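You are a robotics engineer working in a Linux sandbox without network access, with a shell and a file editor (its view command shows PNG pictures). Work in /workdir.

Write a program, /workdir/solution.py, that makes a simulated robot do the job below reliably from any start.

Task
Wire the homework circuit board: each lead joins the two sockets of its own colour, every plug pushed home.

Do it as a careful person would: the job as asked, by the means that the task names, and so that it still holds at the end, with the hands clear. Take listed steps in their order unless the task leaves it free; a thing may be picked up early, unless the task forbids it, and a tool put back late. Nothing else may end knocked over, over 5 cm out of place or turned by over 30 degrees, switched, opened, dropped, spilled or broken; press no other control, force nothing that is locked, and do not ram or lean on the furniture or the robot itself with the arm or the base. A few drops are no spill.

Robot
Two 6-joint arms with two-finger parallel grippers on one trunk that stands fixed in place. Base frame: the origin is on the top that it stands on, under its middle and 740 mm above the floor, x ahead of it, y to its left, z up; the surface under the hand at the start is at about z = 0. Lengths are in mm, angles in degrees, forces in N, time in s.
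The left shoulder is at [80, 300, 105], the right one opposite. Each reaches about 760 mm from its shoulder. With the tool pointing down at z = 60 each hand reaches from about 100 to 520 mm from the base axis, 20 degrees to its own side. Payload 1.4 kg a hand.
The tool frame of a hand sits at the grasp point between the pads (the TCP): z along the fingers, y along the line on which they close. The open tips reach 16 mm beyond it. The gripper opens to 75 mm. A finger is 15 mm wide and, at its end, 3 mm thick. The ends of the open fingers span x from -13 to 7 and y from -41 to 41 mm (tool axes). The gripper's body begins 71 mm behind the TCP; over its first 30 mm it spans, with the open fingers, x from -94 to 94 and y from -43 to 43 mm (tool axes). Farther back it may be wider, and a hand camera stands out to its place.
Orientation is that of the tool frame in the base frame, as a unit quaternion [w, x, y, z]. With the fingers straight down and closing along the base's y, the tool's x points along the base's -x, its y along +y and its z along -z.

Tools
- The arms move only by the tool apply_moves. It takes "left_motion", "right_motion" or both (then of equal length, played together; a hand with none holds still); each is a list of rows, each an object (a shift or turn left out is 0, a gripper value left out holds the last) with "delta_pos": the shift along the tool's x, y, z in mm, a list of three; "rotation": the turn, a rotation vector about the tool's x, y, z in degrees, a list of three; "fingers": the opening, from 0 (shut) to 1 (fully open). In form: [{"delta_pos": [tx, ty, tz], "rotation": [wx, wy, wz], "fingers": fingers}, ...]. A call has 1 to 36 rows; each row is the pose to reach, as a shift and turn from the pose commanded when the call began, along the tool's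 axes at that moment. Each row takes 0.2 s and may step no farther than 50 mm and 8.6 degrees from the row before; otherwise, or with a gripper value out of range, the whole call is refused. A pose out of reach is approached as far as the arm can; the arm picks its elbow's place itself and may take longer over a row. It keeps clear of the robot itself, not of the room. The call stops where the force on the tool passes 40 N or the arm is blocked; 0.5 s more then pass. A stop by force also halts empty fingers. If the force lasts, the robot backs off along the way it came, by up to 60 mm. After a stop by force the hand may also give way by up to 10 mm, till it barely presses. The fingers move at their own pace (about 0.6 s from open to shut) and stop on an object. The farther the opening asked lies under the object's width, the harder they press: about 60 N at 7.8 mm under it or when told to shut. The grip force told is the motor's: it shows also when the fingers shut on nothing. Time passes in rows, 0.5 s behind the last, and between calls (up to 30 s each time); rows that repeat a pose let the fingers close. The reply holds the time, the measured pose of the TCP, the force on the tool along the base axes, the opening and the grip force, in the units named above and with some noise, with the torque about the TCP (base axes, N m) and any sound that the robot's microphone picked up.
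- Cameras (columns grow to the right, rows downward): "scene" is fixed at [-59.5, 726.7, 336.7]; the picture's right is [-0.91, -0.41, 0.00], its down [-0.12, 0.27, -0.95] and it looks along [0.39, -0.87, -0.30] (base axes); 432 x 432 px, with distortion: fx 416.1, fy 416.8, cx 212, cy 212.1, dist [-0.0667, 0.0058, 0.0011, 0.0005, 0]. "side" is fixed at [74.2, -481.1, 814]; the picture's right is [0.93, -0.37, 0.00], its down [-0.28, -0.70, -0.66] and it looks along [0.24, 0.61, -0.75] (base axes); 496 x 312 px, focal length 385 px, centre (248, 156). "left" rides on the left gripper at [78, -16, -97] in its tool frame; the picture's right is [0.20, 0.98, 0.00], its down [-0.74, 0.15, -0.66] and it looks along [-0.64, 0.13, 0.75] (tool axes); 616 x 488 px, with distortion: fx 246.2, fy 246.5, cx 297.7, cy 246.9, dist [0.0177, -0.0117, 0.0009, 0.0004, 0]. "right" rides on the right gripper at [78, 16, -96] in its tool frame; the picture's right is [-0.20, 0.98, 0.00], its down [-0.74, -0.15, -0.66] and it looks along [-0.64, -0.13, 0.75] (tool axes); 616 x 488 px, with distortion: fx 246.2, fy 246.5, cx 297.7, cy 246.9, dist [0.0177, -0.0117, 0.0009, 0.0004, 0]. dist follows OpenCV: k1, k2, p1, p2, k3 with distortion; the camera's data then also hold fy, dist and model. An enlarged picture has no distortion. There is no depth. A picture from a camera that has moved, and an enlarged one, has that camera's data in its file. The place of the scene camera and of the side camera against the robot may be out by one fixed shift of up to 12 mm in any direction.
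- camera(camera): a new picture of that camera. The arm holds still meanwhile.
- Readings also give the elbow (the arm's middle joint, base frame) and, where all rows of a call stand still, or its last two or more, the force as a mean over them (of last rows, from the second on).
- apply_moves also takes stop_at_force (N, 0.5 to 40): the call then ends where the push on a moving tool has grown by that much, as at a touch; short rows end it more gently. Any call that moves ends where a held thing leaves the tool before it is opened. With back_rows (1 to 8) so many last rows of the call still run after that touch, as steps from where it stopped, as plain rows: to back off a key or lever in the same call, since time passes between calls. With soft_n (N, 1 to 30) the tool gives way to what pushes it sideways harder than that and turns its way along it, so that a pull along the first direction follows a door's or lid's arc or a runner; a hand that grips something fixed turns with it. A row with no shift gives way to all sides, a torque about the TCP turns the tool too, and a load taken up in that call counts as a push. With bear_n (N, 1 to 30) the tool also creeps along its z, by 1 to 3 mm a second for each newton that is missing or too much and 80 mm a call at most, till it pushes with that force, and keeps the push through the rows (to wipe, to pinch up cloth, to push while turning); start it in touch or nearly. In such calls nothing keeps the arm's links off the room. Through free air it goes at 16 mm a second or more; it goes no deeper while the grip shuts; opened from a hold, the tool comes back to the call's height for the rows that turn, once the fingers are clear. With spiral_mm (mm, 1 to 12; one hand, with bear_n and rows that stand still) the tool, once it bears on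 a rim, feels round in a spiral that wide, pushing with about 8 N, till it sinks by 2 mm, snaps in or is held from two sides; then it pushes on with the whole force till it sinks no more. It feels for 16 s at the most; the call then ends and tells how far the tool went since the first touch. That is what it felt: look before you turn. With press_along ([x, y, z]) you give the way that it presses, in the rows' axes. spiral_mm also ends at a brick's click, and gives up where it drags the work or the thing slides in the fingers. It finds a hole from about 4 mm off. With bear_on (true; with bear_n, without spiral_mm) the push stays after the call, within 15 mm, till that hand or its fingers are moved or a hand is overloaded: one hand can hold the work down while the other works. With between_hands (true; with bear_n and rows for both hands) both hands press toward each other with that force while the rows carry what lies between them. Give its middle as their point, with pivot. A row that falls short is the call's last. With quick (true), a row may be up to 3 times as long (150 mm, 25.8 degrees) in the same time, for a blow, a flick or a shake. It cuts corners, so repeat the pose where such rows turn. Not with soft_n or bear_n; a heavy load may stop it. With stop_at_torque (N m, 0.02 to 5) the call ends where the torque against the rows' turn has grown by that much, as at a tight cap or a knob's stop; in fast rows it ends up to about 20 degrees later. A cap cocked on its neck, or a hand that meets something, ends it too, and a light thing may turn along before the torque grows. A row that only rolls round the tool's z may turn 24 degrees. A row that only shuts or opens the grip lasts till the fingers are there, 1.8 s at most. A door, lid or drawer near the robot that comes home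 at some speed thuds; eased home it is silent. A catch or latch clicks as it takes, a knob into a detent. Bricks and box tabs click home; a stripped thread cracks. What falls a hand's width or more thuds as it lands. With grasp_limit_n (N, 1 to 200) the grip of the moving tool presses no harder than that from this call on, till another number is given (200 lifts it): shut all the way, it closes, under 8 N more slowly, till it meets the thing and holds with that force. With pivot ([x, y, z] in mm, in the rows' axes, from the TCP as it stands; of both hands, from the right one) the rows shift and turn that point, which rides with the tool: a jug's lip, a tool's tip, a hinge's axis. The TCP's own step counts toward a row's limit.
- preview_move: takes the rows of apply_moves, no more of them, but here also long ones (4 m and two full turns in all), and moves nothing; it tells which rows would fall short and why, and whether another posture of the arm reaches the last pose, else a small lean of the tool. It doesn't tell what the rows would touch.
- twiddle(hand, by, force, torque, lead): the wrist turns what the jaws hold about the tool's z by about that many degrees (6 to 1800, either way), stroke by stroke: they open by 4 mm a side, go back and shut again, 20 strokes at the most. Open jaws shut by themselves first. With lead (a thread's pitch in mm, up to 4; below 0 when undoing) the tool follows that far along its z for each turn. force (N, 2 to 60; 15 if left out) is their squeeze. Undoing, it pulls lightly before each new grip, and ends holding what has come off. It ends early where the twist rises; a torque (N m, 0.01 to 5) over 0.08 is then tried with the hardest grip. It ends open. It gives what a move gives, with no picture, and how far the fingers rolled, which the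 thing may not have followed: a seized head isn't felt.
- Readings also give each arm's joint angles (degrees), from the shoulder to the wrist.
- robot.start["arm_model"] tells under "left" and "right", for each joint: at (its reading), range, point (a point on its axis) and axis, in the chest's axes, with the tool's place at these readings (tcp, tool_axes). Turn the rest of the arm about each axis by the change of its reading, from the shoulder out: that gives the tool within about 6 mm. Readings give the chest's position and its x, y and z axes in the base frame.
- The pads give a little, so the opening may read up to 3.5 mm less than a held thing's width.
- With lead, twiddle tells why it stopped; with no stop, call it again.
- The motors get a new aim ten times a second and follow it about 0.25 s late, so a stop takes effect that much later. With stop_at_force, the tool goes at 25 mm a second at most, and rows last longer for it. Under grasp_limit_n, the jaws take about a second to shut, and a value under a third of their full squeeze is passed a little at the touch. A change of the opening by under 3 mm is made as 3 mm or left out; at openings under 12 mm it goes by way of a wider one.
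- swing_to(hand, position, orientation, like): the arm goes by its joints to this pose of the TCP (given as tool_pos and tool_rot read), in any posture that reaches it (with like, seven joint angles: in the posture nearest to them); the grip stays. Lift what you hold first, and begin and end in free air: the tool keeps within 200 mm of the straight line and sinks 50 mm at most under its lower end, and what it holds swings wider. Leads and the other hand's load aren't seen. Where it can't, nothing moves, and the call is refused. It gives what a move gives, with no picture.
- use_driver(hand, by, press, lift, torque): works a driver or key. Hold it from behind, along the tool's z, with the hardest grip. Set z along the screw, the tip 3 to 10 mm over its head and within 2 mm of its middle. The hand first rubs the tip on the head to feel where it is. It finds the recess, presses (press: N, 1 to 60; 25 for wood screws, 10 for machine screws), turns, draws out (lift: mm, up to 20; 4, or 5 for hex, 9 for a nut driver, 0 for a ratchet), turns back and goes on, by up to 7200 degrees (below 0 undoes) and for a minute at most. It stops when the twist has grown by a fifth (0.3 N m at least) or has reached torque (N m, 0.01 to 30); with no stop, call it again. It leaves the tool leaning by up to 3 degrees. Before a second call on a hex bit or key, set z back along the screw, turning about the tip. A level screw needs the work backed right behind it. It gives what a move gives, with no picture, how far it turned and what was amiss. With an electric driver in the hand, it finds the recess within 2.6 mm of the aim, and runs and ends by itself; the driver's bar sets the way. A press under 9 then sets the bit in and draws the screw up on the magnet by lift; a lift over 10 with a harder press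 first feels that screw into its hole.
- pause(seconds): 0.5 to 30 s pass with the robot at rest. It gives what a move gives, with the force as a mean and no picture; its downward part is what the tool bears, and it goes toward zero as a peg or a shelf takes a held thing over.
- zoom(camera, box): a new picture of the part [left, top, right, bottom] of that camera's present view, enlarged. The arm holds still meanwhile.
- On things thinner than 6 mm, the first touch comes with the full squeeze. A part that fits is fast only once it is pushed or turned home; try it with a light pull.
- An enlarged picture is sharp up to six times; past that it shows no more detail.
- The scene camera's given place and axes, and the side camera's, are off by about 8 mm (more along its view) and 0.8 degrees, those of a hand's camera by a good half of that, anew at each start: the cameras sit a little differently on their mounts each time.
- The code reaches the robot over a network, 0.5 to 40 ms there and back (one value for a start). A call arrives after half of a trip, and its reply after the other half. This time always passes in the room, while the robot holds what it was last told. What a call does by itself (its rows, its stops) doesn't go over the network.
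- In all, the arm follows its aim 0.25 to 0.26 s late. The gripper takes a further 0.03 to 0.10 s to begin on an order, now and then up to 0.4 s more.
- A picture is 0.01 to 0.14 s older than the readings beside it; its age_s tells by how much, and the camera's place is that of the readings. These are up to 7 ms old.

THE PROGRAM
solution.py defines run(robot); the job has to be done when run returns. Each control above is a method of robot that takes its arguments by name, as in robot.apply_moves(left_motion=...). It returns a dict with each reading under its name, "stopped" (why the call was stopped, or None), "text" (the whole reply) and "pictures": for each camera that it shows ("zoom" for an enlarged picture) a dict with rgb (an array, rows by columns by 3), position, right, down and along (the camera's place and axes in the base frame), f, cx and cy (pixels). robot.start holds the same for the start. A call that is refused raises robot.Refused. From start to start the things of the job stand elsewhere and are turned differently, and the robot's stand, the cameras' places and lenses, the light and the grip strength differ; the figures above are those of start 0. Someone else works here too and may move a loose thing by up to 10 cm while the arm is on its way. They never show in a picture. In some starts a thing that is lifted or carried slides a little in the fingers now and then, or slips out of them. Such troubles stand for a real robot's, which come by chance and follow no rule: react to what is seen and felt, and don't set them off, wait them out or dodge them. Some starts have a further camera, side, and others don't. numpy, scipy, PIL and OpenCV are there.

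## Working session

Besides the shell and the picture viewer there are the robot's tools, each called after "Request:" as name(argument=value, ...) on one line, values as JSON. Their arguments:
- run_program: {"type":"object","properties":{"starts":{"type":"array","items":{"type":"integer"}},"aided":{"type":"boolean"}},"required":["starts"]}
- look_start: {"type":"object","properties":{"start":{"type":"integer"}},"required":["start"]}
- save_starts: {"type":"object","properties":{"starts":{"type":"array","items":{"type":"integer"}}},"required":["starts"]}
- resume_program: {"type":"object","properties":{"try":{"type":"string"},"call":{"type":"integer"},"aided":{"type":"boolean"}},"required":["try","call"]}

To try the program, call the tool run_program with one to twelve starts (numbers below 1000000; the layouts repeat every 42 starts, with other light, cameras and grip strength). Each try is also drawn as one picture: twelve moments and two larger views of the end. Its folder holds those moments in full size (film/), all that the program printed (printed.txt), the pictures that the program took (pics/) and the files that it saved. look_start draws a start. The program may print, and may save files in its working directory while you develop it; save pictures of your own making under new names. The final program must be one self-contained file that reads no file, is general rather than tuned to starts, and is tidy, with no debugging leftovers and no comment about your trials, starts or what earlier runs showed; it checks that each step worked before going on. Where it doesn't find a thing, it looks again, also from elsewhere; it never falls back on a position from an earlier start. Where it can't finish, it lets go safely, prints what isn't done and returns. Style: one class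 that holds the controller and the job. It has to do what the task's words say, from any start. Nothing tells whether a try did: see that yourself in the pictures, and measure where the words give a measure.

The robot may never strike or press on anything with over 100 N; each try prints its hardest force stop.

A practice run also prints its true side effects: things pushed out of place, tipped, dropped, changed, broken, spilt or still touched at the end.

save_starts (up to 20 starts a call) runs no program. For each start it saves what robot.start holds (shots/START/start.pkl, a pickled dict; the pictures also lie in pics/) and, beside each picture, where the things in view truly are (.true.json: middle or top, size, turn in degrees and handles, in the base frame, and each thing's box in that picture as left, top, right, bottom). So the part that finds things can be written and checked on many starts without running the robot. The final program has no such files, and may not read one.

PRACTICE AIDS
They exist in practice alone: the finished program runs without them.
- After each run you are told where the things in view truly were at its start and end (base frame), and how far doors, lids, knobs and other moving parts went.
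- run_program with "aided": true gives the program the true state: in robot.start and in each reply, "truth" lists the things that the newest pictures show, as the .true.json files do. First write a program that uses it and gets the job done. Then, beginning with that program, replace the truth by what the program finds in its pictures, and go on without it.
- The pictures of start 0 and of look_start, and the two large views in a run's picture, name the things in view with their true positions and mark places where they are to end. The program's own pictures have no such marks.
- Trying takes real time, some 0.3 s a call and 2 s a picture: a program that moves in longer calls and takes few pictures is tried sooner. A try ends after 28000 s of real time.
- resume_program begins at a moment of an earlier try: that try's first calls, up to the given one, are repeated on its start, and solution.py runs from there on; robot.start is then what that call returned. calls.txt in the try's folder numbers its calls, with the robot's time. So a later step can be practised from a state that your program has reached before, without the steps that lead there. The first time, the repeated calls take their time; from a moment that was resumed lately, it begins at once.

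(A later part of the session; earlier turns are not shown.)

```bash
cd /workdir && cat src/00_head.py src/10_geom.py src/20_motion.py
```

```text
"""Wires the homework circuit board: every banana plug goes into a socket of its own colour.

The program calibrates both arms against the printed panel, finds the plugs with the hand
cameras, lays awkward ones down afresh, and pushes each one home under visual guidance.

Frames: all planning is done in the true base frame (mm, degrees). The panel frame has its
origin in the middle of the socket row, x into the board, y to the left and z up. A plug is
described by the middle of its barrel and the unit vector toward its pin.
"""
from types import SimpleNamespace

import cv2
import numpy as np
from scipy.spatial.transform import Rotation


class BoardWirer:
    """The controller of both arms and the wiring job."""

    HANDS = ("left", "right")
    JOINTS = [0, 1, 3, 4, 5, 6]          # the six real joints among the seven that are read
    UP = np.array([0.0, 0.0, 1.0])

    # The panel, from left to right.
    SOCKET_COLOURS = ("yellow", "blue", "red", "black", "red", "yellow", "blue", "black")
    PITCH, DISC_RADIUS, SOCKET_HEIGHT = 41.0, 12.1, 44.0
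    FRAME_LINES = (32.2, -37.9)
    SOCKETS = np.outer(3.5 - np.arange(8), [0.0, PITCH, 0.0])
    PAINT = {"yellow": (190, 150, 25), "blue": (50, 90, 165), "red": (170, 35, 35),
             "black": (50, 48, 45), "panel": (175, 172, 160)}

    # The board and what stands on it as boxes in the panel frame, and bare places on its top.
    BODY = ((0, -170, -80), (100, 170, 37))
    FITTINGS = [((30, 101, 0), (74, 145, 47)), ((39, 110, 0), (65, 136, 81)), ((24, 13, 0), (80, 69, 70)),
                ((30, -57, 0), (74, -25, 55)), ((31, -144, 0), (73, -102, 55))]
    BARE_SPOTS = np.array([(x, y, 36.0) for x, y in ((20, 154), (32, 156), (16, 123), (20, 88), (34, 86), (20, -8),
                                                     (34, -7), (22, -79), (36, -79), (16, -123), (20, -154),
                                                     (32, -156))])

    # A plug along its axis, from the middle of the barrel.
    RADIUS, FRONT, REAR, TIP, BOOT_END = 6.0, 14.0, -14.0, 30.0, -22.0
    CORD_LENGTH = 400.0
    CELL = 1.5                           # of the map of the table

    # The hand, in tool axes.
    FINGER_OUTLINE = np.array([(-29.2, 0, -14), (-6.5, 0, 16), (6, 0, 16), (6, 2.3, 16), (6, 7.2, -10.5), (6, 11.9, -22)])
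    FULL_OPENING = 75.0
    STIFFNESS = np.array([80.0, 80.0, 80.0, 10.0, 10.0, 10.0])     # of the joints, N m per radian
    FEEL_FORCE, HOLD_FORCE, PUSH_FORCES = 3.5, 32.0, (9.0, 13.0, 17.0, 21.0, 24.0, 27.0, 29.0)
    HOME_GAP, MOST_STEPS = 3.0, 45
    PUSH_TILT = 35.0                     # the fingers lean so far, to keep the hand off the board

    # Layout of the calibration state: one block for each hand, then the panel's x, y, z, yaw.
    BLOCK = 18
    SPREAD = [2.5] * 6 + [4.0, 4.0, 8.0] + [0.5] * 3 + [0.5] * 3 + [3.5, 3.0, 2.0]
    MID_POSTURE = np.array([0.0, 10.0, 100.0, 55.0, 90.0, 0.0])

    class Trouble(Exception):
        """A step did not work out."""

    def __init__(self, robot):
        self.robot = robot
        self.reading = robot.start
        self.chains = {hand: self.build_chain(hand) for hand in self.HANDS}
        self.mounts = {hand: self.read_mount(hand) for hand in self.HANDS}
        self.state = np.r_[np.zeros(2 * self.BLOCK), 400.0, 100.0, self.SOCKET_HEIGHT, 0.0]
        self.cov = np.diag(np.r_[self.SPREAD, self.SPREAD, 200.0, 200.0, 1.0, 30.0] ** 2)
        self.outline = self.panel_outline()
        self.hull = self.hand_hull()
        self.table_grid = np.stack(np.meshgrid(np.arange(40, 600, self.CELL), np.arange(-345, 470, self.CELL), 0.0,
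                                               indexing="ij"), -1)[:, :, 0]
        self.aims = {hand: self.joints(hand) for hand in self.HANDS}
        self.board_known = False
        self.seated = set()
        self.hints = []                  # where loose plugs were last seen
        self.mess = np.zeros(self.table_grid.shape[:2], np.float32)
        self.held = None                 # the plug in a hand, in that hand's tool frame
        self.holder = None               # the hand that presses on the board
        self.snapped = False             # whether a plug was heard to go home
        self.gaps = {}                   # how far the plugs in the sockets were seen to stand off
        self.calibrated = set()
        self.failed_holds = {hand: np.zeros(len(self.BARE_SPOTS)) for hand in self.HANDS}
        self.repeats = [0] * len(self.SOCKETS)
        self.setbacks = dict.fromkeys(self.SOCKET_COLOURS, 0)
        self.dice = np.random.default_rng(0)

    # ------------------------------------------------------------------ geometry

    @staticmethod
    def turn(vector):
        """Rotation matrices from rotation vectors in degrees."""
        return Rotation.from_rotvec(np.radians(vector)).as_matrix()

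    @staticmethod
    def turn_vector(matrix):
        return np.degrees(Rotation.from_matrix(matrix).as_rotvec())

    @staticmethod
    def unit(vector):
        return vector / (np.linalg.norm(vector, axis=-1, keepdims=True) + 1e-12)

    @staticmethod
    def bearing(vector):
        return np.degrees(np.arctan2(vector[..., 1], vector[..., 0]))

    @staticmethod
    def towards(bearing):
        angle = np.radians(bearing)
        return np.stack([np.cos(angle), np.sin(angle), 0 * angle], -1)

    @staticmethod
    def wrap(angle):
        return (angle + 180.0) % 360.0 - 180.0

    @staticmethod
    def attitude(heading, tilt, roll=0.0):
        """Tool axes with the camera looking along the heading, the fingers tilted that way and rolled to its left."""
        angles = np.stack(np.broadcast_arrays(heading, roll, np.negative(tilt)), -1)
        return Rotation.from_euler("ZXY", angles, degrees=True).as_matrix() * (-1.0, 1.0, -1.0)

    @staticmethod
    def combinations(*values):
        return [grid.ravel().astype(float) for grid in np.meshgrid(*values, indexing="ij")]

    @classmethod
    def align(cls, start, goal):
        """The least rotation that takes one unit vector to another."""
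        normal = np.cross(start, goal)
        return cls.turn(cls.unit(normal) * np.degrees(np.arctan2(np.linalg.norm(normal), start @ goal)))

    @staticmethod
    def jacobian(function, at, step=1e-3):
        value = function(at)
        return value, np.stack([(function(at + step * e) - value) / step for e in np.eye(len(at))], -1)

    # ------------------------------------------------------------------ arm model

    def build_chain(self, hand):
        model = self.robot.start["arm_model"][hand]
        chest = np.array(self.robot.start["chest position"])
        axes = self.unit(np.array(model["axis"])[self.JOINTS])
        skews = np.array([np.cross(np.eye(3), axis) for axis in axes])
        points, tcp = np.array(model["point"])[self.JOINTS] + chest, np.array(model["tcp"]) + chest
        return SimpleNamespace(
            at=np.array(model["at"])[self.JOINTS], limits=np.array(model["range"])[self.JOINTS], points=points,
            axes=axes, skews=skews, squares=skews @ skews, tcp=tcp, levers=np.cross(axes, tcp - points),
            tool=Rotation.from_matrix(np.array(model["tool_axes"]).T).as_matrix())

    def forward(self, hand, joints, links=False):
        """Tool poses for joint angles of shape (..., 6); with links, also the joints' places and axes."""
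        chain = self.chains[hand]
        angles = np.radians(joints - chain.at)[..., None, None]
        turns = np.eye(3) + np.sin(angles) * chain.skews + (1 - np.cos(angles)) * chain.squares
        rot, shift, places, axes = np.eye(3), np.zeros(np.shape(joints)[:-1] + (3,)), [], []
        for i, point in enumerate(chain.points):
            places.append(rot @ point + shift)
            rot = rot @ turns[..., i, :, :]
            shift = places[-1] - rot @ point
            axes.append(rot @ chain.axes[i])
        pose = rot @ chain.tcp + shift, rot @ chain.tool
        return pose + (np.stack(places, -2), np.stack(axes, -2)) if links else pose

    def inverse(self, hand, pos, rot, guess=None, rounds=20):
        """Joint angles for tool poses, whatever the limits, and how far they miss the poses."""
        chain = self.chains[hand]
        pos, rot = np.asarray(pos, float), np.asarray(rot, float)
        if guess is None:
            swing = self.bearing(pos + rot @ [-44.0, 0.0, -166.0] - chain.points[0])
            heading = self.bearing(rot[..., 1]) - 90.0
            guess = self.MID_POSTURE + np.zeros(pos.shape[:-1] + (6,))
            guess[..., 0] = swing * np.sign(chain.axes[0, 2])
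            guess[..., 5] = self.wrap(heading - swing) * np.sign(chain.axes[5, 2])
        joints = np.array(guess, float)
        for _ in range(rounds):
            now, axes_now, places, axes = self.forward(hand, joints, links=True)
            twist = Rotation.from_matrix(rot @ np.swapaxes(axes_now, -1, -2)).as_rotvec()
            error = np.concatenate([pos - now, 200 * twist], -1)
            miss = np.linalg.norm(error, axis=-1)
            if miss.max() < 0.005:
                break
            jac = np.concatenate([np.cross(axes, now[..., None, :] - places), 200 * axes], -1)
            step = np.linalg.solve(jac @ np.swapaxes(jac, -1, -2) + 30 * np.eye(6), jac @ error[..., None])
            step = np.degrees(step[..., 0])
            joints += step / np.maximum(1, np.abs(step).max(-1, keepdims=True) / 25)
            joints[..., 2] = np.maximum(joints[..., 2], 12.0)
        return joints, miss

    def errors(self, hand, state=None):
        """The calibrated errors of one arm and its camera. In the start posture the TCP is read about right."""
        block = (self.state if state is None else state)[self.HANDS.index(hand) * self.BLOCK:]
        return SimpleNamespace(offsets=block[:6], camera_shift=block[6:9], camera_turn=block[9:12],
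                               sag=np.r_[0, block[12:15], 0, 0] / 50,
                               shift=block[15:18] - np.radians(block[:6]) @ self.chains[hand].levers)

    def faded(self, hand, joints, shift):
        """What is left of an arm's error of place at these postures: it fades where the arm is stretched."""
        pos, _, places, axes = self.forward(hand, joints, links=True)
        jac = np.concatenate([np.cross(axes, pos[..., None, :] - places), 200 * axes], -1)
        turns = np.linalg.solve(jac @ np.swapaxes(jac, -1, -2) + np.eye(6), jac[..., :3] @ shift[:, None])
        return shift / np.maximum(np.degrees(np.abs(turns).max(-2)) / 9.0, 1.0)

    def true_pose(self, hand, joints, state=None, links=False):
        """Where the tool truly is at these joint readings."""
        error = self.errors(hand, state)
        pos, *rest = self.forward(hand, joints + error.offsets + error.sag * (joints - self.MID_POSTURE), links)
        return (pos + self.faded(hand, joints, error.shift), *rest)

    def solve(self, hand, pos, rot):
        """Joint readings that truly give these poses, and the least room left to a joint limit."""
        error, true = self.errors(hand), None
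        shift = error.shift
        for _ in range(5):
            true, miss = self.inverse(hand, pos - shift, rot, true, 20 if true is None else 3)
            joints = (true - error.offsets + error.sag * self.MID_POSTURE) / (1 + error.sag)
            change = self.faded(hand, joints, error.shift) - shift
            shift = shift + 0.8 * change
            if np.abs(change).max() < 0.2:
                break
        return joints, np.where(miss < 0.5, self.room(hand, joints), -90.0)

    def room(self, hand, joints):
        limits = self.chains[hand].limits
        room = np.minimum(joints - limits[:, 0], limits[:, 1] - joints)
        room[..., 2] = np.minimum(room[..., 2] - 20, (joints[..., 2] - 21) / 2.2)   # the elbow is best half bent
        return room.min(-1)

    def strain(self, hand, joints, force, point):
        """How far past their place the joints must be aimed to exert a force at a point, both in tool axes."""
        pos, rot, places, axes = self.forward(hand, joints, links=True)
        levers = np.cross(axes, (pos + rot @ point)[..., None, :] - places) / 1000
        return np.degrees((levers @ rot @ force[..., None])[..., 0] / self.STIFFNESS)

    def strength(self, hand, joints, direction, point):
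        """The force that an arm can exert before it trails its aim so far that it counts as blocked."""
        strain = self.strain(hand, joints, direction, point)
        (pos, rot), (aim, aim_rot) = self.forward(hand, joints), self.forward(hand, joints + strain)
        turn = np.linalg.norm(self.turn_vector(aim_rot @ np.swapaxes(rot, -1, -2)), axis=-1)
        return 1 / np.max([np.linalg.norm(aim - pos, axis=-1) / 190, np.abs(strain).max(-1) / 28, turn / 45], axis=0)

    def read_pose(self, hand):
        w, x, y, z = self.reading[hand + "_tool_rot"]
        return np.array(self.reading[hand + "_tool_pos"]), Rotation.from_quat([x, y, z, w]).as_matrix()

    def joints(self, hand):
        """The present joint readings, refined by the finer reading of the tool's pose."""
        rough = np.array(self.reading[hand + "_joint angles"])[self.JOINTS]
        return self.inverse(hand, *self.read_pose(hand), rough)[0]

    def pose(self, hand):
        return self.true_pose(hand, self.joints(hand))

    def width(self, hand):
        return self.reading[hand + "_width"]

    def panel(self, state=None):
        """Origin and axes of the panel."""
        state = self.state if state is None else state
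        return state[-4:-1], self.turn([0, 0, state[-1]])

    def socket(self, index):
        origin, axes = self.panel()
        return origin + axes @ self.SOCKETS[index]

    def other(self, hand):
        return self.HANDS[1 - self.HANDS.index(hand)]

    # ------------------------------------------------------------------ clearance

    @staticmethod
    def hand_hull():
        """Balls round the hand as rows of x, y, z, radius and the side of the finger that carries them."""
        finger = [(3, 1.5, 13, 2), (-3, 1.5, 13, 2), (2, 3, 2, 4), (-15, 3, 2, 4), (0, 5, -12, 6),
                  (-16, 5, -12, 6), (-29, 5, -12, 6), (-3, 9, -28, 9), (-24, 9, -28, 9), (-43, 9, -28, 9),
                  (-8, 13, -47, 14), (-36, 16, -47, 14), (-62, 22, -45, 12), (-82, 30, -55, 12)]
        balls = [(x, side * y, z, r, side) for x, y, z, r in finger for side in (-1, 1)]
        balls += [(x, y, -82, 19, 0) for x in (-12, -44, -76) for y in (-32, 0, 32)]
        balls += [(-44, 0, z, 34, 0) for z in (-120, -165, -205, -240)]
        balls += [(10, 0, -125, 16, 0), (45, 0, -115, 20, 0), (84, -14, -103, 17, 0), (84, 14, -103, 17, 0)]
        return np.array(balls, float)

    def hull_points(self, pos, rot, opening):
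        local = self.hull[:, :3] + np.multiply.outer(np.multiply.outer(opening, self.hull[:, 4]), [0, 0.5, 0])
        return np.asarray(pos)[..., None, :] + local @ np.swapaxes(rot, -1, -2)

    @staticmethod
    def box_distance(points, low, high):
        outside = np.maximum(np.asarray(low) - points, points - np.asarray(high))
        return np.linalg.norm(np.maximum(outside, 0), axis=-1) + np.minimum(outside.max(-1), 0)

    def foot_distance(self, points):
        """Distance from points to the pole in the robot's middle and to the feet of its arms."""
        gaps = [self.box_distance(points, (-45, -45, -50), (45, 45, 900))]
        for chain in self.chains.values():
            foot = chain.points[0] * (1, 1, 0)
            gaps.append(self.box_distance(points, foot - (60, 45, 50), foot + (45, 45, 150)))
        return np.min(gaps, axis=0)

    def foot_gap(self, pos, rot):
        return (self.foot_distance(self.hull_points(pos, rot, 25.0)) - self.hull[:, 3]).min(-1)

    def obstacle_distance(self, points, body=True):
        """Distance from points to the board, the things on it, the plugs in it and the robot's feet."""
        gaps = [self.foot_distance(points)]
        if self.board_known:
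            origin, axes = self.panel()
            local = (points - origin) @ axes
            boxes = [self.BODY] * body + self.FITTINGS + self.plug_boxes()
            gaps += [self.box_distance(local, low, high) for low, high in boxes]
        return np.min(gaps, axis=0)

    def plug_boxes(self):
        return [(self.SOCKETS[i] + (-36, -6, -6), self.SOCKETS[i] + (0, 6, 6)) for i in self.seated]

    def clearance(self, pos, rot, opening, body=True):
        """Room between the hand at these poses and the fixed obstacles."""
        return (self.obstacle_distance(self.hull_points(pos, rot, opening), body) - self.hull[:, 3]).min(-1)

    def arm_balls(self, hand, joints):
        """Centres and radii of balls round a whole arm."""
        pos, rot, places, _ = self.true_pose(hand, joints, links=True)
        steps = np.linspace(0, 1, 6)[:, None]
        links = [places[..., i:i + 1, :] * (1 - steps) + places[..., i + 1:i + 2, :] * steps for i in (1, 2)]
        centres = np.concatenate([self.hull_points(pos, rot, 30.0)] + links, -2)
        return centres, np.r_[self.hull[:, 3] + 4, [45.0] * 12]

    def arm_gap(self, hand, joints, other_joints=None):
        """Room between one arm at these joint angles and the other arm, by default where it stands."""
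        other = self.other(hand)
        mine, radii = self.arm_balls(hand, joints)
        theirs, their_radii = self.arm_balls(other, self.joints(other) if other_joints is None else other_joints)
        gaps = np.linalg.norm(mine[..., None, :] - theirs, axis=-1) - radii[:, None] - their_radii
        return gaps.min((-1, -2))

    # ------------------------------------------------------------------ motion

    def command(self, name, **arguments):
        """Calls a control that replies with readings, and keeps those."""
        try:
            self.reading = getattr(self.robot, name)(**arguments)
        except self.robot.Refused as refusal:
            raise self.Trouble(f"{name} was refused: {refusal}") from refusal
        self.snapped |= "snap" in str(self.reading.get("heard"))
        if self.reading["stopped"]:
            self.aims.update({hand: self.joints(hand) for hand in self.HANDS if hand + "_motion" in arguments})
        return self.reading

    def sample_path(self, hand, route, stride):
        """Joint angles along a route, at most a stride (mm) and a lawful turn apart."""
        path = []
        for start, end in zip(route, route[1:]):
            fine = np.linspace(start, end, 21)
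            pos, rot = self.forward(hand, fine)
            shift = np.linalg.norm(np.diff(pos, axis=0), axis=1).max() * 20
            turn = np.linalg.norm(self.turn_vector(rot[1:] @ np.swapaxes(rot[:-1], 1, 2)), axis=1).max() * 20
            count = int(np.ceil(max(shift / stride, turn / min(7.5, stride / 3), 1)))
            path += list(np.linspace(start, end, count + 1)[1:]) + [end]
        return np.array(path[:-1])

    def rows(self, hand, path, last):
        """Postures as rows of a move, counted from a posture that stands for the present aim."""
        origin, axes = self.forward(hand, last)
        pos, rot = self.forward(hand, path)
        return [{"delta_pos": shift.tolist(), "rotation": turn.tolist()}
                for shift, turn in zip((pos - origin) @ axes, self.turn_vector(axes.T @ rot))]

    def play(self, hand, path, last, opening=None):
        for first in range(0, len(path), 22):
            chunk = path[first:first + 22]
            rows = self.rows(hand, chunk, last)
            if opening is not None:
                rows[0]["fingers"] = opening / self.FULL_OPENING
            reply = self.command("apply_moves", **{hand + "_motion": rows})
            if reply["stopped"]:
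                raise self.Trouble(f"the {hand} hand was {reply['stopped']}")
            last = self.aims[hand] = chunk[-1]

    def permitted(self, hand, pos, rot):
        """Whether the robot, which keeps its arms off its own body, lets a hand come down to a pose."""
        if self.foot_gap(pos, rot) > 70:
            return True
        start, goal = self.joints(hand), self.solve(hand, pos - 4 * self.UP, rot)[0]
        path = np.vstack([np.linspace(start, self.raised(hand, goal, 150.0, 0.0), 6)[1:], goal])
        try:
            return "body" not in self.robot.preview_move(**{hand + "_motion": self.rows(hand, path, start)})["text"]
        except self.robot.Refused:
            return False

    def follow(self, hand, route, stride=35.0, opening=None, start=None):
        """Moves through joint-space waypoints, by default counted from where the arm is read to be."""
        start = self.joints(hand) if start is None else start
        self.play(hand, self.sample_path(hand, [start] + list(route), stride), start, opening)

    def move(self, hand, pos, rot, stride=15.0, opening=None):
        """A short, direct move to a true pose."""
        joints, room = self.solve(hand, pos, rot)
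        if room < -20:
            raise self.Trouble(f"the {hand} hand cannot reach {np.round(pos)}")
        limits = self.chains[hand].limits
        self.follow(hand, [np.clip(joints, limits[:, 0] + 0.5, limits[:, 1] - 0.5)], stride, opening)

    def shift(self, hand, by, stride=15.0, opening=None):
        pos, rot = self.pose(hand)
        self.move(hand, pos + by, rot, stride, opening)

    def exert(self, hand, force=(0.0, 0.0, 0.0), point=(0.0, 0.0, 0.0), goal=None):
        """Aims the soft joints so that at a posture, by default the present one, the hand exerts this force."""
        goal = self.joints(hand) if goal is None else goal
        aim = goal + self.strain(hand, goal, np.array(force), np.array(point))
        self.follow(hand, [aim], stride=12.0, start=self.aims[hand])

    def lag(self, hand):
        """Where the tool is, from where it is aimed."""
        return self.read_pose(hand)[0] - self.forward(hand, self.aims[hand])[0]

    def relax(self, hand):
        """Takes the load off a hand where it stands."""
        for _ in range(2):
            if np.linalg.norm(self.lag(hand)) > 4.0:
                self.exert(hand)

    def raised(self, hand, joints, height, retreat):
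        """A posture like this one, drawn back from the board and at least so high."""
        pos, rot = self.true_pose(hand, joints)
        pos = np.r_[pos[:2], max(pos[2], height)] - retreat * self.panel()[1][:, 0]
        limits = self.chains[hand].limits
        lifted, room = self.solve(hand, pos, rot)
        return joints if room < -60 else np.clip(lifted, limits[:, 0] + 2, limits[:, 1] - 2)

    def route_to(self, hand, goal, lowest):
        """Joint-space waypoints that reach a posture clear of everything, or None."""
        start, opening = self.joints(hand), self.width(hand)
        best, best_room = None, -np.inf
        for height in (lowest, 110.0, 150.0, 180.0):
            for back_out, back_in in ((0, 0), (50, 0), (0, 50), (50, 50), (110, 110)):
                route = [self.raised(hand, start, height, back_out), self.raised(hand, goal, height, back_in), goal]
                path = np.vstack([start, self.sample_path(hand, [start] + route, 12.0)])
                pos, rot = self.true_pose(hand, path)
                above = (self.hull_points(pos, rot, opening)[..., 2] - self.hull[:, 3]).min(-1) - 12
                gaps = np.minimum(self.clearance(pos, rot, opening), self.arm_gap(hand, path))
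                if self.held and self.held.hand == hand:
                    gaps = np.minimum(gaps, self.obstacle_distance(pos + rot @ self.tip(self.held)))
                # Near its two ends the path need not be clearer than these ends are.
                ends = [np.linalg.norm(pos - pos[i], axis=1) + 2 * np.abs(path - path[i]).max(1) for i in (0, -1)]
                room = min((gap - np.minimum.reduce([np.full(len(path), wanted), gap[0] - 2 + 0.1 * ends[0],
                                                     gap[-1] - 2 + 0.1 * ends[1]])).min()
                           for gap, wanted in ((gaps, 22.0), (above, 14.0)))
                if room >= 0:
                    return route
                if room > best_room:
                    best, best_room = route, room
        return best if best_room > -10 else None

    def travel(self, hand, pos, rot, lowest=60.0, stride=35.0, opening=None):
        """Goes to a true pose by way of free air."""
        goal, room = self.solve(hand, pos, rot)
        route = self.route_to(hand, goal, lowest) if room > 0 else None
        if route is None:
            raise self.Trouble(f"no free way for the {hand} hand to {np.round(pos)}")
        self.follow(hand, route, stride, opening)

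    def set_jaws(self, hand, opening):
        self.command("apply_moves", **{hand + "_motion": [{"fingers": opening / self.FULL_OPENING}] * 2})

    def parking(self, hand):
        side = 1 if hand == "left" else -1
        return np.array([270.0, side * 400.0, 190.0]), self.attitude(side * 20, 20)

    def parked(self, hand):
        return np.linalg.norm(self.pose(hand)[0] - self.parking(hand)[0]) < 30

    def park(self, hand):
        """Takes a hand out to its own side."""
        if not self.parked(hand):
            self.travel(hand, *self.parking(hand), lowest=110.0, stride=45.0)
```

```bash
cd /workdir && cat src/60_find.py src/70_plan.py
```

```text
    # ------------------------------------------------------------------ finding plugs

    def overlook(self, point, height=150.0):
        """Takes a camera to where it looks steeply down on a point, and gives its view."""
        heading, tilt, lower, ahead = self.combinations(range(-150, 151, 15), (3, 12), (0, 25, 50), (55, 85, 120))
        rot = self.attitude(heading, tilt)
        pos = point * (1, 1, 0) - ahead[:, None] * self.towards(heading) - rot @ (78, 0, -97) * (1, 1, 0)
        pos[:, 2] = height - lower
        costs = np.abs(heading - self.state[-1]) / 60 + tilt / 15 + lower / 40 + np.abs(ahead - 85) / 60
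        costs = np.where(self.clearance(pos, rot, self.FULL_OPENING) > 18, costs, np.inf)
        costs = [np.where(self.solve(hand, pos, rot)[1] > 4, costs + 0.8 * self.parked(hand), np.inf) for hand in self.HANDS]
        side, best = np.unravel_index(np.argmin(costs), np.shape(costs))
        if not np.isfinite(costs[side][best]):
            return None
        hand = self.HANDS[side]
        self.park(self.other(hand))
        route = self.route_to(hand, self.solve(hand, pos[best], rot[best])[0], 100.0)
        if route is None:
            return None
        self.follow(hand, route, opening=self.FULL_OPENING)
        view = self.snap(hand)
        self.loosen_panel(2.0, 0.7)
        origin, axes = self.panel()
        local = (origin + self.SOCKETS @ axes.T - view.origin) @ view.axes
        facing = (origin - view.origin) @ axes[:, 0] > 60
        self.see_panel(view, search=facing and (self.inside(view, self.pixels(view, local), 30) & (local[:, 2] > 50)).sum() > 4)
        return view

    def note_table(self, view):
        """Renews the map of the table and the hints at plugs wherever a view shows the table well."""
        self.paint(view, view.origin[2])

        def shown(points):
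            return self.level(view, "black", points)[1] & (self.unit(view.origin - points)[..., 2] > 0.55)

        levels = [self.level(view, colour, self.table_grid + 2 * self.UP)[0] for colour in view.maps]
        self.mess = np.where(shown(self.table_grid), np.max(levels, axis=0), self.mess)
        found = self.spot_plugs(view)
        self.hints = found + [hint for hint in self.hints if not shown(hint.centre[None])[0] and not any(
            plug.colour == hint.colour and np.linalg.norm(plug.centre - hint.centre) < 20 for plug in found)]
        return found

    def inspect(self, hand, hint, reach=55.0):
        """The plug that a close look shows near a hint, or None."""
        view = self.close_look(hand, hint.centre, reach)
        plugs = [plug for plug in self.spot_plugs(view, [hint.colour])
                 if plug.score > 0.65 and np.linalg.norm(plug.centre - hint.centre) < 28]
        plug = min(plugs, key=lambda plug: np.linalg.norm(plug.centre - hint.centre), default=None)
        if plug:
            plug.view = view
        return plug

    def search_points(self):
        """Places to look down on, one after another, so that the whole table is seen."""
        origin, axes = self.panel()
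        before = [origin + axes @ (-120, along, 0) for along in (90, -110)]
        beside = [origin + axes @ (30, along, 0) for along in (260, -260)]
        spread = [(200, 180, 0), (230, -90, 0), (300, 350, 0), (330, -240, 0), (110, 110, 0), (110, -110, 0)]
        return before + [np.array(point, float) for point in spread] + beside

    def find_plugs(self, colour):
        """Looks round till it has seen loose plugs of a colour from close by."""
        points, visited = self.search_points(), []
        while True:
            hinted = sorted((hint for hint in self.hints if hint.colour == colour), key=lambda hint: -hint.score)
            point = next((point for point in [hint.centre for hint in hinted] + points
                          if all(np.linalg.norm((point - seen)[:2]) > 45 for seen in visited)), None)
            if point is None:
                raise self.Trouble(f"no loose {colour} plug is to be seen")
            visited.append(point)
            view = self.overlook(point)
            if view is None:
                continue
            near = [hint for hint in self.note_table(view)
                    if hint.colour == colour and self.unit(view.origin - hint.centre)[2] > 0.7]
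            plugs = [self.inspect(view.hand, hint) for hint in sorted(near, key=lambda hint: -hint.score)[:4]]
            self.hints = [hint for hint in self.hints if not any(hint is seen for seen in near)]
            plugs = sorted(filter(None, plugs), key=lambda plug: -plug.score)[:len(self.free_sockets(colour))]
            self.hints += plugs
            if plugs:
                return plugs

    def outline_score(self, view, colour, centres, axes):
        """How well the outlines of barrels at these poses match the view."""
        points, normals = self.silhouette(centres, axes, view.origin)
        inner, seen = self.level(view, colour, points - 1.8 * normals)
        outer, free = self.level(view, colour, points + 1.8 * normals)
        return np.where(seen & free, inner - outer, 0.3).mean(-1)

    def rim_contrast(self, view, centres, axes, angles):
        """How sharply the picture changes across the rims of barrel ends, at angles from the side toward the camera."""
        side = self.unit(np.cross(axes, view.origin - centres))[..., None, :]
        angles = np.radians(angles)[:, None]
        outward = np.cos(angles) * np.cross(side, axes[..., None, :]) + np.sin(angles) * side
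        inner, outer = (self.sample(view.smooth, self.project(view, centres[..., None, :] + radius * outward))
                        for radius in (self.RADIUS - 0.45, self.RADIUS + 0.25))
        step = np.linalg.norm(inner - outer, axis=-1)
        return (step / (step + 0.25)).mean(-1)

    def see_held(self, grip):
        """Measures how the plug lies between the fingers. Gives how far its pin was off the expected place."""
        pos, rot = self.pose(grip.hand)
        view = self.close_look(grip.hand, pos + rot @ grip.centre, 26.0, board=False)
        pos, rot = view.tool
        axis, side, tip = rot @ grip.axis, rot[:, 1], self.tip(grip)
        rear = expected = pos + rot @ grip.centre + self.REAR * axis
        sight = self.unit(rear - view.origin)
        ways = np.array([self.unit(np.cross(sight, side)), side, sight])
        for steps in ((np.arange(-9, 9, 0.3), np.arange(-1.8, 1.9, 0.3), range(-6, 7, 3)),
                      (np.arange(-0.4, 0.41, 0.1), np.arange(-0.4, 0.41, 0.1), range(-3, 4))):
            trials = rear + np.stack(self.combinations(*steps), -1) @ ways
            doubt = 0.012 * np.linalg.norm((trials - expected) @ ways.T / (2.5, 1, 2.5), axis=1)
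            rear = trials[(self.rim_contrast(view, trials, axis, np.arange(-150, 151, 10)) - doubt).argmax()]
        if grip.edges and abs((rear - expected) @ ways[0]) < 0.6:
            rear = expected
        else:
            grip.edges = []
        # The front end is the first sharp edge along the barrel's back that stays put from look to look.
        axes = self.turn(np.outer(np.arange(-7, -48, -0.25), side)) @ self.unit(sight - side * (sight @ side))
        contrast = self.rim_contrast(view, rear + (self.FRONT - self.REAR) * axes, axes, np.arange(-30, 31, 5))
        grip.edges.append(contrast - np.r_[contrast[:8], contrast[:-8]])
        sharpness = (np.mean(grip.edges, axis=0) + np.median(grip.edges, axis=0)) / 2
        passed = np.r_[np.zeros(10), np.maximum.accumulate(sharpness)[:-10]]
        doubt = 0.5 * np.linalg.norm(axes - rot @ grip.taken_axis, axis=1)
        axis = axes[(sharpness - 0.7 * np.maximum(passed, 0.12) - doubt).argmax()]
        grip.centre, grip.axis = (rear - self.REAR * axis - pos) @ rot, axis @ rot
        return np.linalg.norm(self.tip(grip) - tip)

    def standoff(self, view, panel_fit, index):
        """How far the plug in a socket stands off the panel, by a close look; None if no plug is seen."""
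        socket, axes = self.seen_socket(view, panel_fit, index), view.axes @ panel_fit.axes
        view = self.close_look(view.hand, socket - 20 * axes[:, 0], 40.0, board=False)
        gap, across, yaw = self.combinations(np.arange(-1.5, 15, 0.25), np.arange(-1, 1.1, 0.5), range(-4, 5, 2))
        axis = self.unit(axes[:, 0] + np.outer(np.radians(yaw), axes[:, 1]))
        centre = socket - (gap + self.FRONT)[:, None] * axis + np.outer(across, axes[:, 1])
        outline = self.outline_score(view, self.SOCKET_COLOURS[index], centre, axis)
        front, rear = (self.rim_contrast(view, centre + end * axis, axis, np.arange(-arc, arc + 1, 10))
                       for end, arc in ((self.FRONT, 60), (self.REAR, 130)))
        best = (outline + front + 2 * rear).argmax()
        return gap[best] if outline[best] > 0.3 else None

    def seen_socket(self, view, panel_fit, index):
        """The place of a socket as a view shows it, which is truer near the hand than the calibration is."""
        if panel_fit is None:
            return self.socket(index)
        return view.origin + view.axes @ (panel_fit.origin + panel_fit.axes @ self.SOCKETS[index])

    # ------------------------------------------------------------------ planning

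    def free_sockets(self, colour):
        return [i for i, name in enumerate(self.SOCKET_COLOURS) if name == colour and i not in self.seated]

    def lead_in_fingers(self, tilt):
        """How far the middle of a gripped barrel should lie ahead of the TCP."""
        return 2.5 + 0.25 * np.clip(tilt, -15.0, self.PUSH_TILT)

    @staticmethod
    def grasp(hand, colour, centre, axis):
        """A plug in a hand's tool frame, with its axis as it was taken and the edges seen of it since."""
        return SimpleNamespace(hand=hand, colour=colour, centre=centre, axis=axis, taken_axis=axis, edges=[], index=None)

    def usual_grip(self, hand, colour):
        """A plug as it is taken for pushing."""
        rot = self.attitude(0, self.PUSH_TILT)
        centre = (self.lead_in_fingers(self.PUSH_TILT), 0, self.RADIUS - self.fingertip_depth(rot)) @ rot
        return self.grasp(hand, colour, centre, rot[0])

    def socket_pose(self, grip, socket, gap, roll, dip=0.0):
        """The tool's pose with the pin of a held plug a gap in front of a socket, dipping by an angle."""
        axes = self.panel()[1]
        rot = self.attitude(self.state[-1], np.degrees(np.arctan2(grip.axis[2], -grip.axis[0])), roll)
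        rot = self.turn(dip * axes[:, 1]) @ self.align(rot @ grip.axis, axes[:, 0]) @ rot
        return socket - gap * axes[:, 0] - rot @ self.tip(grip), rot

    def hold_options(self, hand):
        """All the ways in which a hand can press on a bare place of the board's top."""
        origin, axes = self.panel()
        spot, heading, tilt = self.combinations(range(len(self.BARE_SPOTS)), range(-120, 121, 15), range(4, 61, 8))
        spot, rot, corner = spot.astype(int), self.attitude(heading, tilt), self.FINGER_OUTLINE[2]
        pos = origin + self.BARE_SPOTS[spot] @ axes.T - rot @ corner
        gap = self.clearance(pos, rot, 0.0, body=False)
        good = (gap > 6) & (self.clearance(pos + 8 * self.UP, rot, 0.0) > 4)
        spot, tilt, pos, rot, gap = spot[good], tilt[good], pos[good], rot[good], gap[good]
        joints, room = self.solve(hand, pos, rot)
        force = np.minimum(self.strength(hand, joints, -rot[:, 2], corner), self.HOLD_FORCE)
        loaded = joints + self.strain(hand, joints, -force[:, None] * rot[:, 2], corner)
        room = np.minimum.reduce([room, self.room(hand, loaded), self.solve(hand, pos + 50 * self.UP, rot)[1] + 2])
        cost = ((self.HOLD_FORCE - force) / 5 + tilt / 90 + np.maximum(12 - room, 0) / 10 + np.maximum(12 - gap, 0) / 5
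                - self.BARE_SPOTS[spot, 0] / 30 + np.maximum(40 - joints[:, 4], 0) / 20 + 2 * self.failed_holds[hand][spot])
        good = room > 3
        return SimpleNamespace(hand=hand, spot=spot[good], rot=rot[good], joints=joints[good], loaded=loaded[good],
                               force=force[good], cost=cost[good])

    def plan_push(self, grip, index, holds):
        """The best way for one hand to push a plug into a socket while the other holds the board, or None."""
        hand, best = grip.hand, None
        for roll in (0.0, -15.0, 15.0, -30.0, 30.0):
            poses = [self.socket_pose(grip, self.socket(index), gap, roll) for gap in (self.FRONT - self.TIP, 25.0)]
            joints, room = self.solve(hand, *map(np.array, zip(*poses)))
            loaded = joints[0] + self.strain(hand, joints[0], 22.0 * grip.axis, self.tip(grip))
            room = min(room.min(), self.room(hand, loaded))
            if room < 3 or self.clearance(*poses[0], 12.0) < -4 or not len(holds.cost):
                continue
            gaps = np.min([self.arm_gap(holds.hand, mine, theirs) for mine, theirs in
                           ((holds.joints, joints[0]), (holds.joints, joints[1]), (holds.loaded, loaded))], axis=0)
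            costs = (holds.cost + np.abs(self.BARE_SPOTS[holds.spot, 1] - self.SOCKETS[index, 1]) / 60 + abs(roll) / 40
                     + np.maximum(45 - gaps, 0) / 10 + max(12 - room, 0) / 6 + np.where(gaps > 18, 0, np.inf))
            choice = costs.argmin()
            if costs[choice] < (best.cost if best else np.inf):
                best = SimpleNamespace(hand=hand, index=index, roll=roll, cost=costs[choice], holder=holds.hand,
                                       spot=holds.spot[choice], rot=holds.rot[choice], force=holds.force[choice])
        return best

    def plan_pushes(self, colour):
        """For each hand that can do it, its best push into a free socket of a colour."""
        pushes = {}
        for hand in self.HANDS:
            holds = self.hold_options(self.other(hand))
            plans = [self.plan_push(self.usual_grip(hand, colour), index, holds) for index in self.free_sockets(colour)]
            if any(plans):
                pushes[hand] = min(filter(None, plans), key=lambda plan: plan.cost)
        return pushes

    def fingertip_depth(self, rot, opening=0.0):
        """How far the lowest fingertip lies under the TCP."""
        return opening / 2 * np.abs(rot[..., 2, 1]) - (rot[..., 2, :] @ self.FINGER_OUTLINE[:3].T).min(-1)

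    def grip_pose(self, centre, heading, tilt, ahead, roll=0.0, opening=0.0):
        """The tool's pose round a lying barrel, with a fingertip on the table."""
        rot = self.attitude(heading, tilt, roll)
        height = self.fingertip_depth(rot, opening)
        aside = (self.RADIUS - height) * np.tan(np.radians(roll))
        pos = (centre - np.asarray(ahead)[..., None] * self.towards(heading)
               + aside[..., None] * self.towards(heading + 90))
        pos[..., 2] = height
        return pos, rot

    def grip_cost(self, hand, pos, rot, opening, least_gap):
        """How cramped the joints and the hand are at these grip poses and above them; infinite where too much so."""
        room = np.minimum(self.solve(hand, pos, rot)[1], self.solve(hand, pos + 45 * self.UP, rot)[1])
        gap = np.minimum(self.clearance(pos, rot, opening), self.clearance(pos + 45 * self.UP, rot, opening))
        costs = np.maximum(10 - room, 0) / 6 + np.maximum(10 - gap, 0) / 4 + np.maximum(45 - self.foot_gap(pos, rot), 0) / 20
        return np.where((room > 3) & (gap > least_gap), costs, np.inf)

    def crowding(self, plug, pos, rot, opening):
        """How much of the table that the fingertips land on and sweep is taken up by other things."""
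        along, across = self.combinations(np.linspace(-2, 6, 5), (-1, -0.85, -0.7, -0.55, 0.55, 0.7, 0.85, 1))
        corner = (pos + rot @ self.FINGER_OUTLINE[2]) * (1, 1, 0) + 2 * self.UP
        side = rot[:, None, :, 1]
        points = (corner[:, None] + along[:, None] * np.cross(side, self.UP)
                  + np.multiply.outer(opening / 2 + 4, across)[..., None] * side)
        sight = self.unit(plug.view.origin - points)
        own = self.segment_distance(points + sight * (4 / sight[..., 2:]), plug, -22, 14) < 7.5
        levels = np.max([self.level(plug.view, colour, points)[0] for colour in plug.view.maps], axis=0)
        return np.where(own, 0, levels).mean(-1)

    def plan_grips(self, plug, hand, odd):
        """The ways in which a hand can take a lying plug, the best first. Odd ones are askew, or lean far."""
        if odd:
            choices = (-25, -12, 2, 12, 22, 35, 48, 60), 0, (19,), (-40, -20, 0, 20, 40), (-20, 0, 20)
        else:
            choices = (2, 12, 22, 30, 35, 40), (-3, 0, 2), (19, 25), 0, 0
        flip, tilt, offset, width, skew, roll = self.combinations((0, 180), *choices)
        heading, ahead = self.bearing(plug.axis) + flip + skew, self.lead_in_fingers(tilt) + offset
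        opening = width + 0.4 * np.abs(skew)
        pos, rot = self.grip_pose(plug.centre, heading, tilt, ahead, roll, opening)
        direct = (flip == 0) & (tilt >= 30) & (not odd)
        costs = (self.grip_cost(hand, pos, rot, opening, 2.0) + 8 * self.crowding(plug, pos, rot, opening)
                 + np.abs(offset) / 10 + (width < 25) * 0.3 + np.abs(skew) / 40 + np.abs(roll) / 20
                 + np.where(direct, np.abs(tilt - self.PUSH_TILT) / 15, np.abs(tilt) / 40)
                 + self.dice.random(len(tilt)) * min(self.setbacks[plug.colour], 4) / 2)
        return [SimpleNamespace(hand=hand, plug=plug, flip=flip[i], skew=skew[i], tilt=tilt[i], roll=roll[i],
                                ahead=ahead[i], opening=opening[i], pose=(pos[i], rot[i]), direct=direct[i],
                                cost=costs[i], landing=None) for i in np.argsort(costs) if np.isfinite(costs[i])]

    def landings(self, plug, pushes):
        """Free places and headings for a plug, from which a hand can take it for pushing, with their costs."""
        x, y, heading = self.combinations(range(150, 520, 35), range(-270, 430, 35), range(-120, 121, 20))
        centre = np.stack([x, y, 0 * x + self.RADIUS], -1)
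        taken = cv2.dilate(np.uint8(self.mess > 0.4), np.ones((3, 3)))
        free = cv2.distanceTransform(1 - taken, cv2.DIST_L2, 5) * self.CELL
        space = free[tuple(np.int32((centre - self.table_grid[0, 0])[:, :2].T / self.CELL))]
        origin, axes = self.panel()
        good = (self.obstacle_distance(centre) > 65) & ((centre - origin) @ axes[:, 0] < -40)
        for index in self.seated:
            if self.SOCKET_COLOURS[index] == plug.colour:
                good &= np.linalg.norm(centre - self.socket(index), axis=1) < 0.75 * self.CORD_LENGTH
        centre, heading, space = centre[good], heading[good], space[good]
        costs = np.full(len(heading), np.inf)
        for hand, push in pushes.items():
            poses = [self.grip_pose(centre, heading + spring, self.PUSH_TILT, 10.0) for spring in (-25, 25)]
            room = np.min([np.minimum(self.solve(hand, *pose)[1], self.foot_gap(*pose) / 3) for pose in poses], axis=0)
            costs = np.minimum(costs, np.where(room > 0, np.maximum(14 - room, 0) / 6 + push.cost / 3, np.inf))
        good = np.isfinite(costs)
        costs += np.maximum(35 - space, 0) / 9 + np.linalg.norm(centre - plug.centre, axis=1) / 120
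        return centre[good], heading[good], costs[good]

    def plan_landing(self, grip, landings):
        """Completes a grip with the best place where the hand can lay the plug down. Gives whether there is one."""
        centre, heading, costs = landings
        if not len(costs):
            return False
        turn = self.wrap(heading - self.bearing(grip.plug.axis))
        heading = heading + np.clip(0.2 * turn, -20, 20)        # the cord springs part of the way back
        pos, rot = self.grip_pose(centre, heading + grip.flip, grip.tilt, grip.ahead)
        costs = (costs + np.abs(turn) / 90 + self.grip_cost(grip.hand, pos, rot, 25.0, 15.0)
                 + self.dice.random(len(costs)) * min(self.setbacks[grip.plug.colour], 4) / 2)
        for best in np.argsort(costs)[:8]:
            if np.isfinite(costs[best]) and self.permitted(grip.hand, pos[best], rot[best]):
                grip.landing, grip.cost = (pos[best], rot[best]), grip.cost + costs[best]
                return True
        return False

    def first_permitted(self, grips):
        """The first grip, of a few with different attitudes, that the robot lets its hand come down to."""
        tried = set()
        for grip in grips:
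            attitude = grip.hand, id(grip.plug), grip.flip, grip.skew, grip.tilt, grip.roll
            if attitude not in tried and len(tried) < 12:
                tried.add(attitude)
                if self.permitted(grip.hand, *grip.pose):
                    return grip
        return None

    def plan(self, plugs):
        """The best grip on one of these plugs: for pushing it in if that can be, else for laying it down afresh."""
        colour = plugs[0].colour
        pushes, landings, possible = self.plan_pushes(colour), {}, []
        if not pushes:
            raise self.Trouble(f"no hand can reach a free {colour} socket")
        for odd in (False, True):
            lists = [self.plan_grips(plug, hand, odd) for plug in plugs for hand in self.HANDS]
            direct = [grip for grips in lists for grip in grips if grip.direct and grip.hand in pushes]
            best = self.first_permitted(sorted(direct, key=lambda grip: grip.cost + pushes[grip.hand].cost / 3))
            if best:
                return best
            for grips, flip in ((grips, flip) for grips in lists for flip in (0, 180)):
                grip = self.first_permitted(grip for grip in grips if grip.flip == flip)
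                if grip and id(grip.plug) not in landings:
                    landings[id(grip.plug)] = self.landings(grip.plug, pushes)
                if grip and self.plan_landing(grip, landings[id(grip.plug)]):
                    possible.append(grip)
            if possible and (odd or self.setbacks[colour] < 2):
                return min(possible, key=lambda grip: grip.cost)
        raise self.Trouble(f"no hand can take a {colour} plug where it lies")
```

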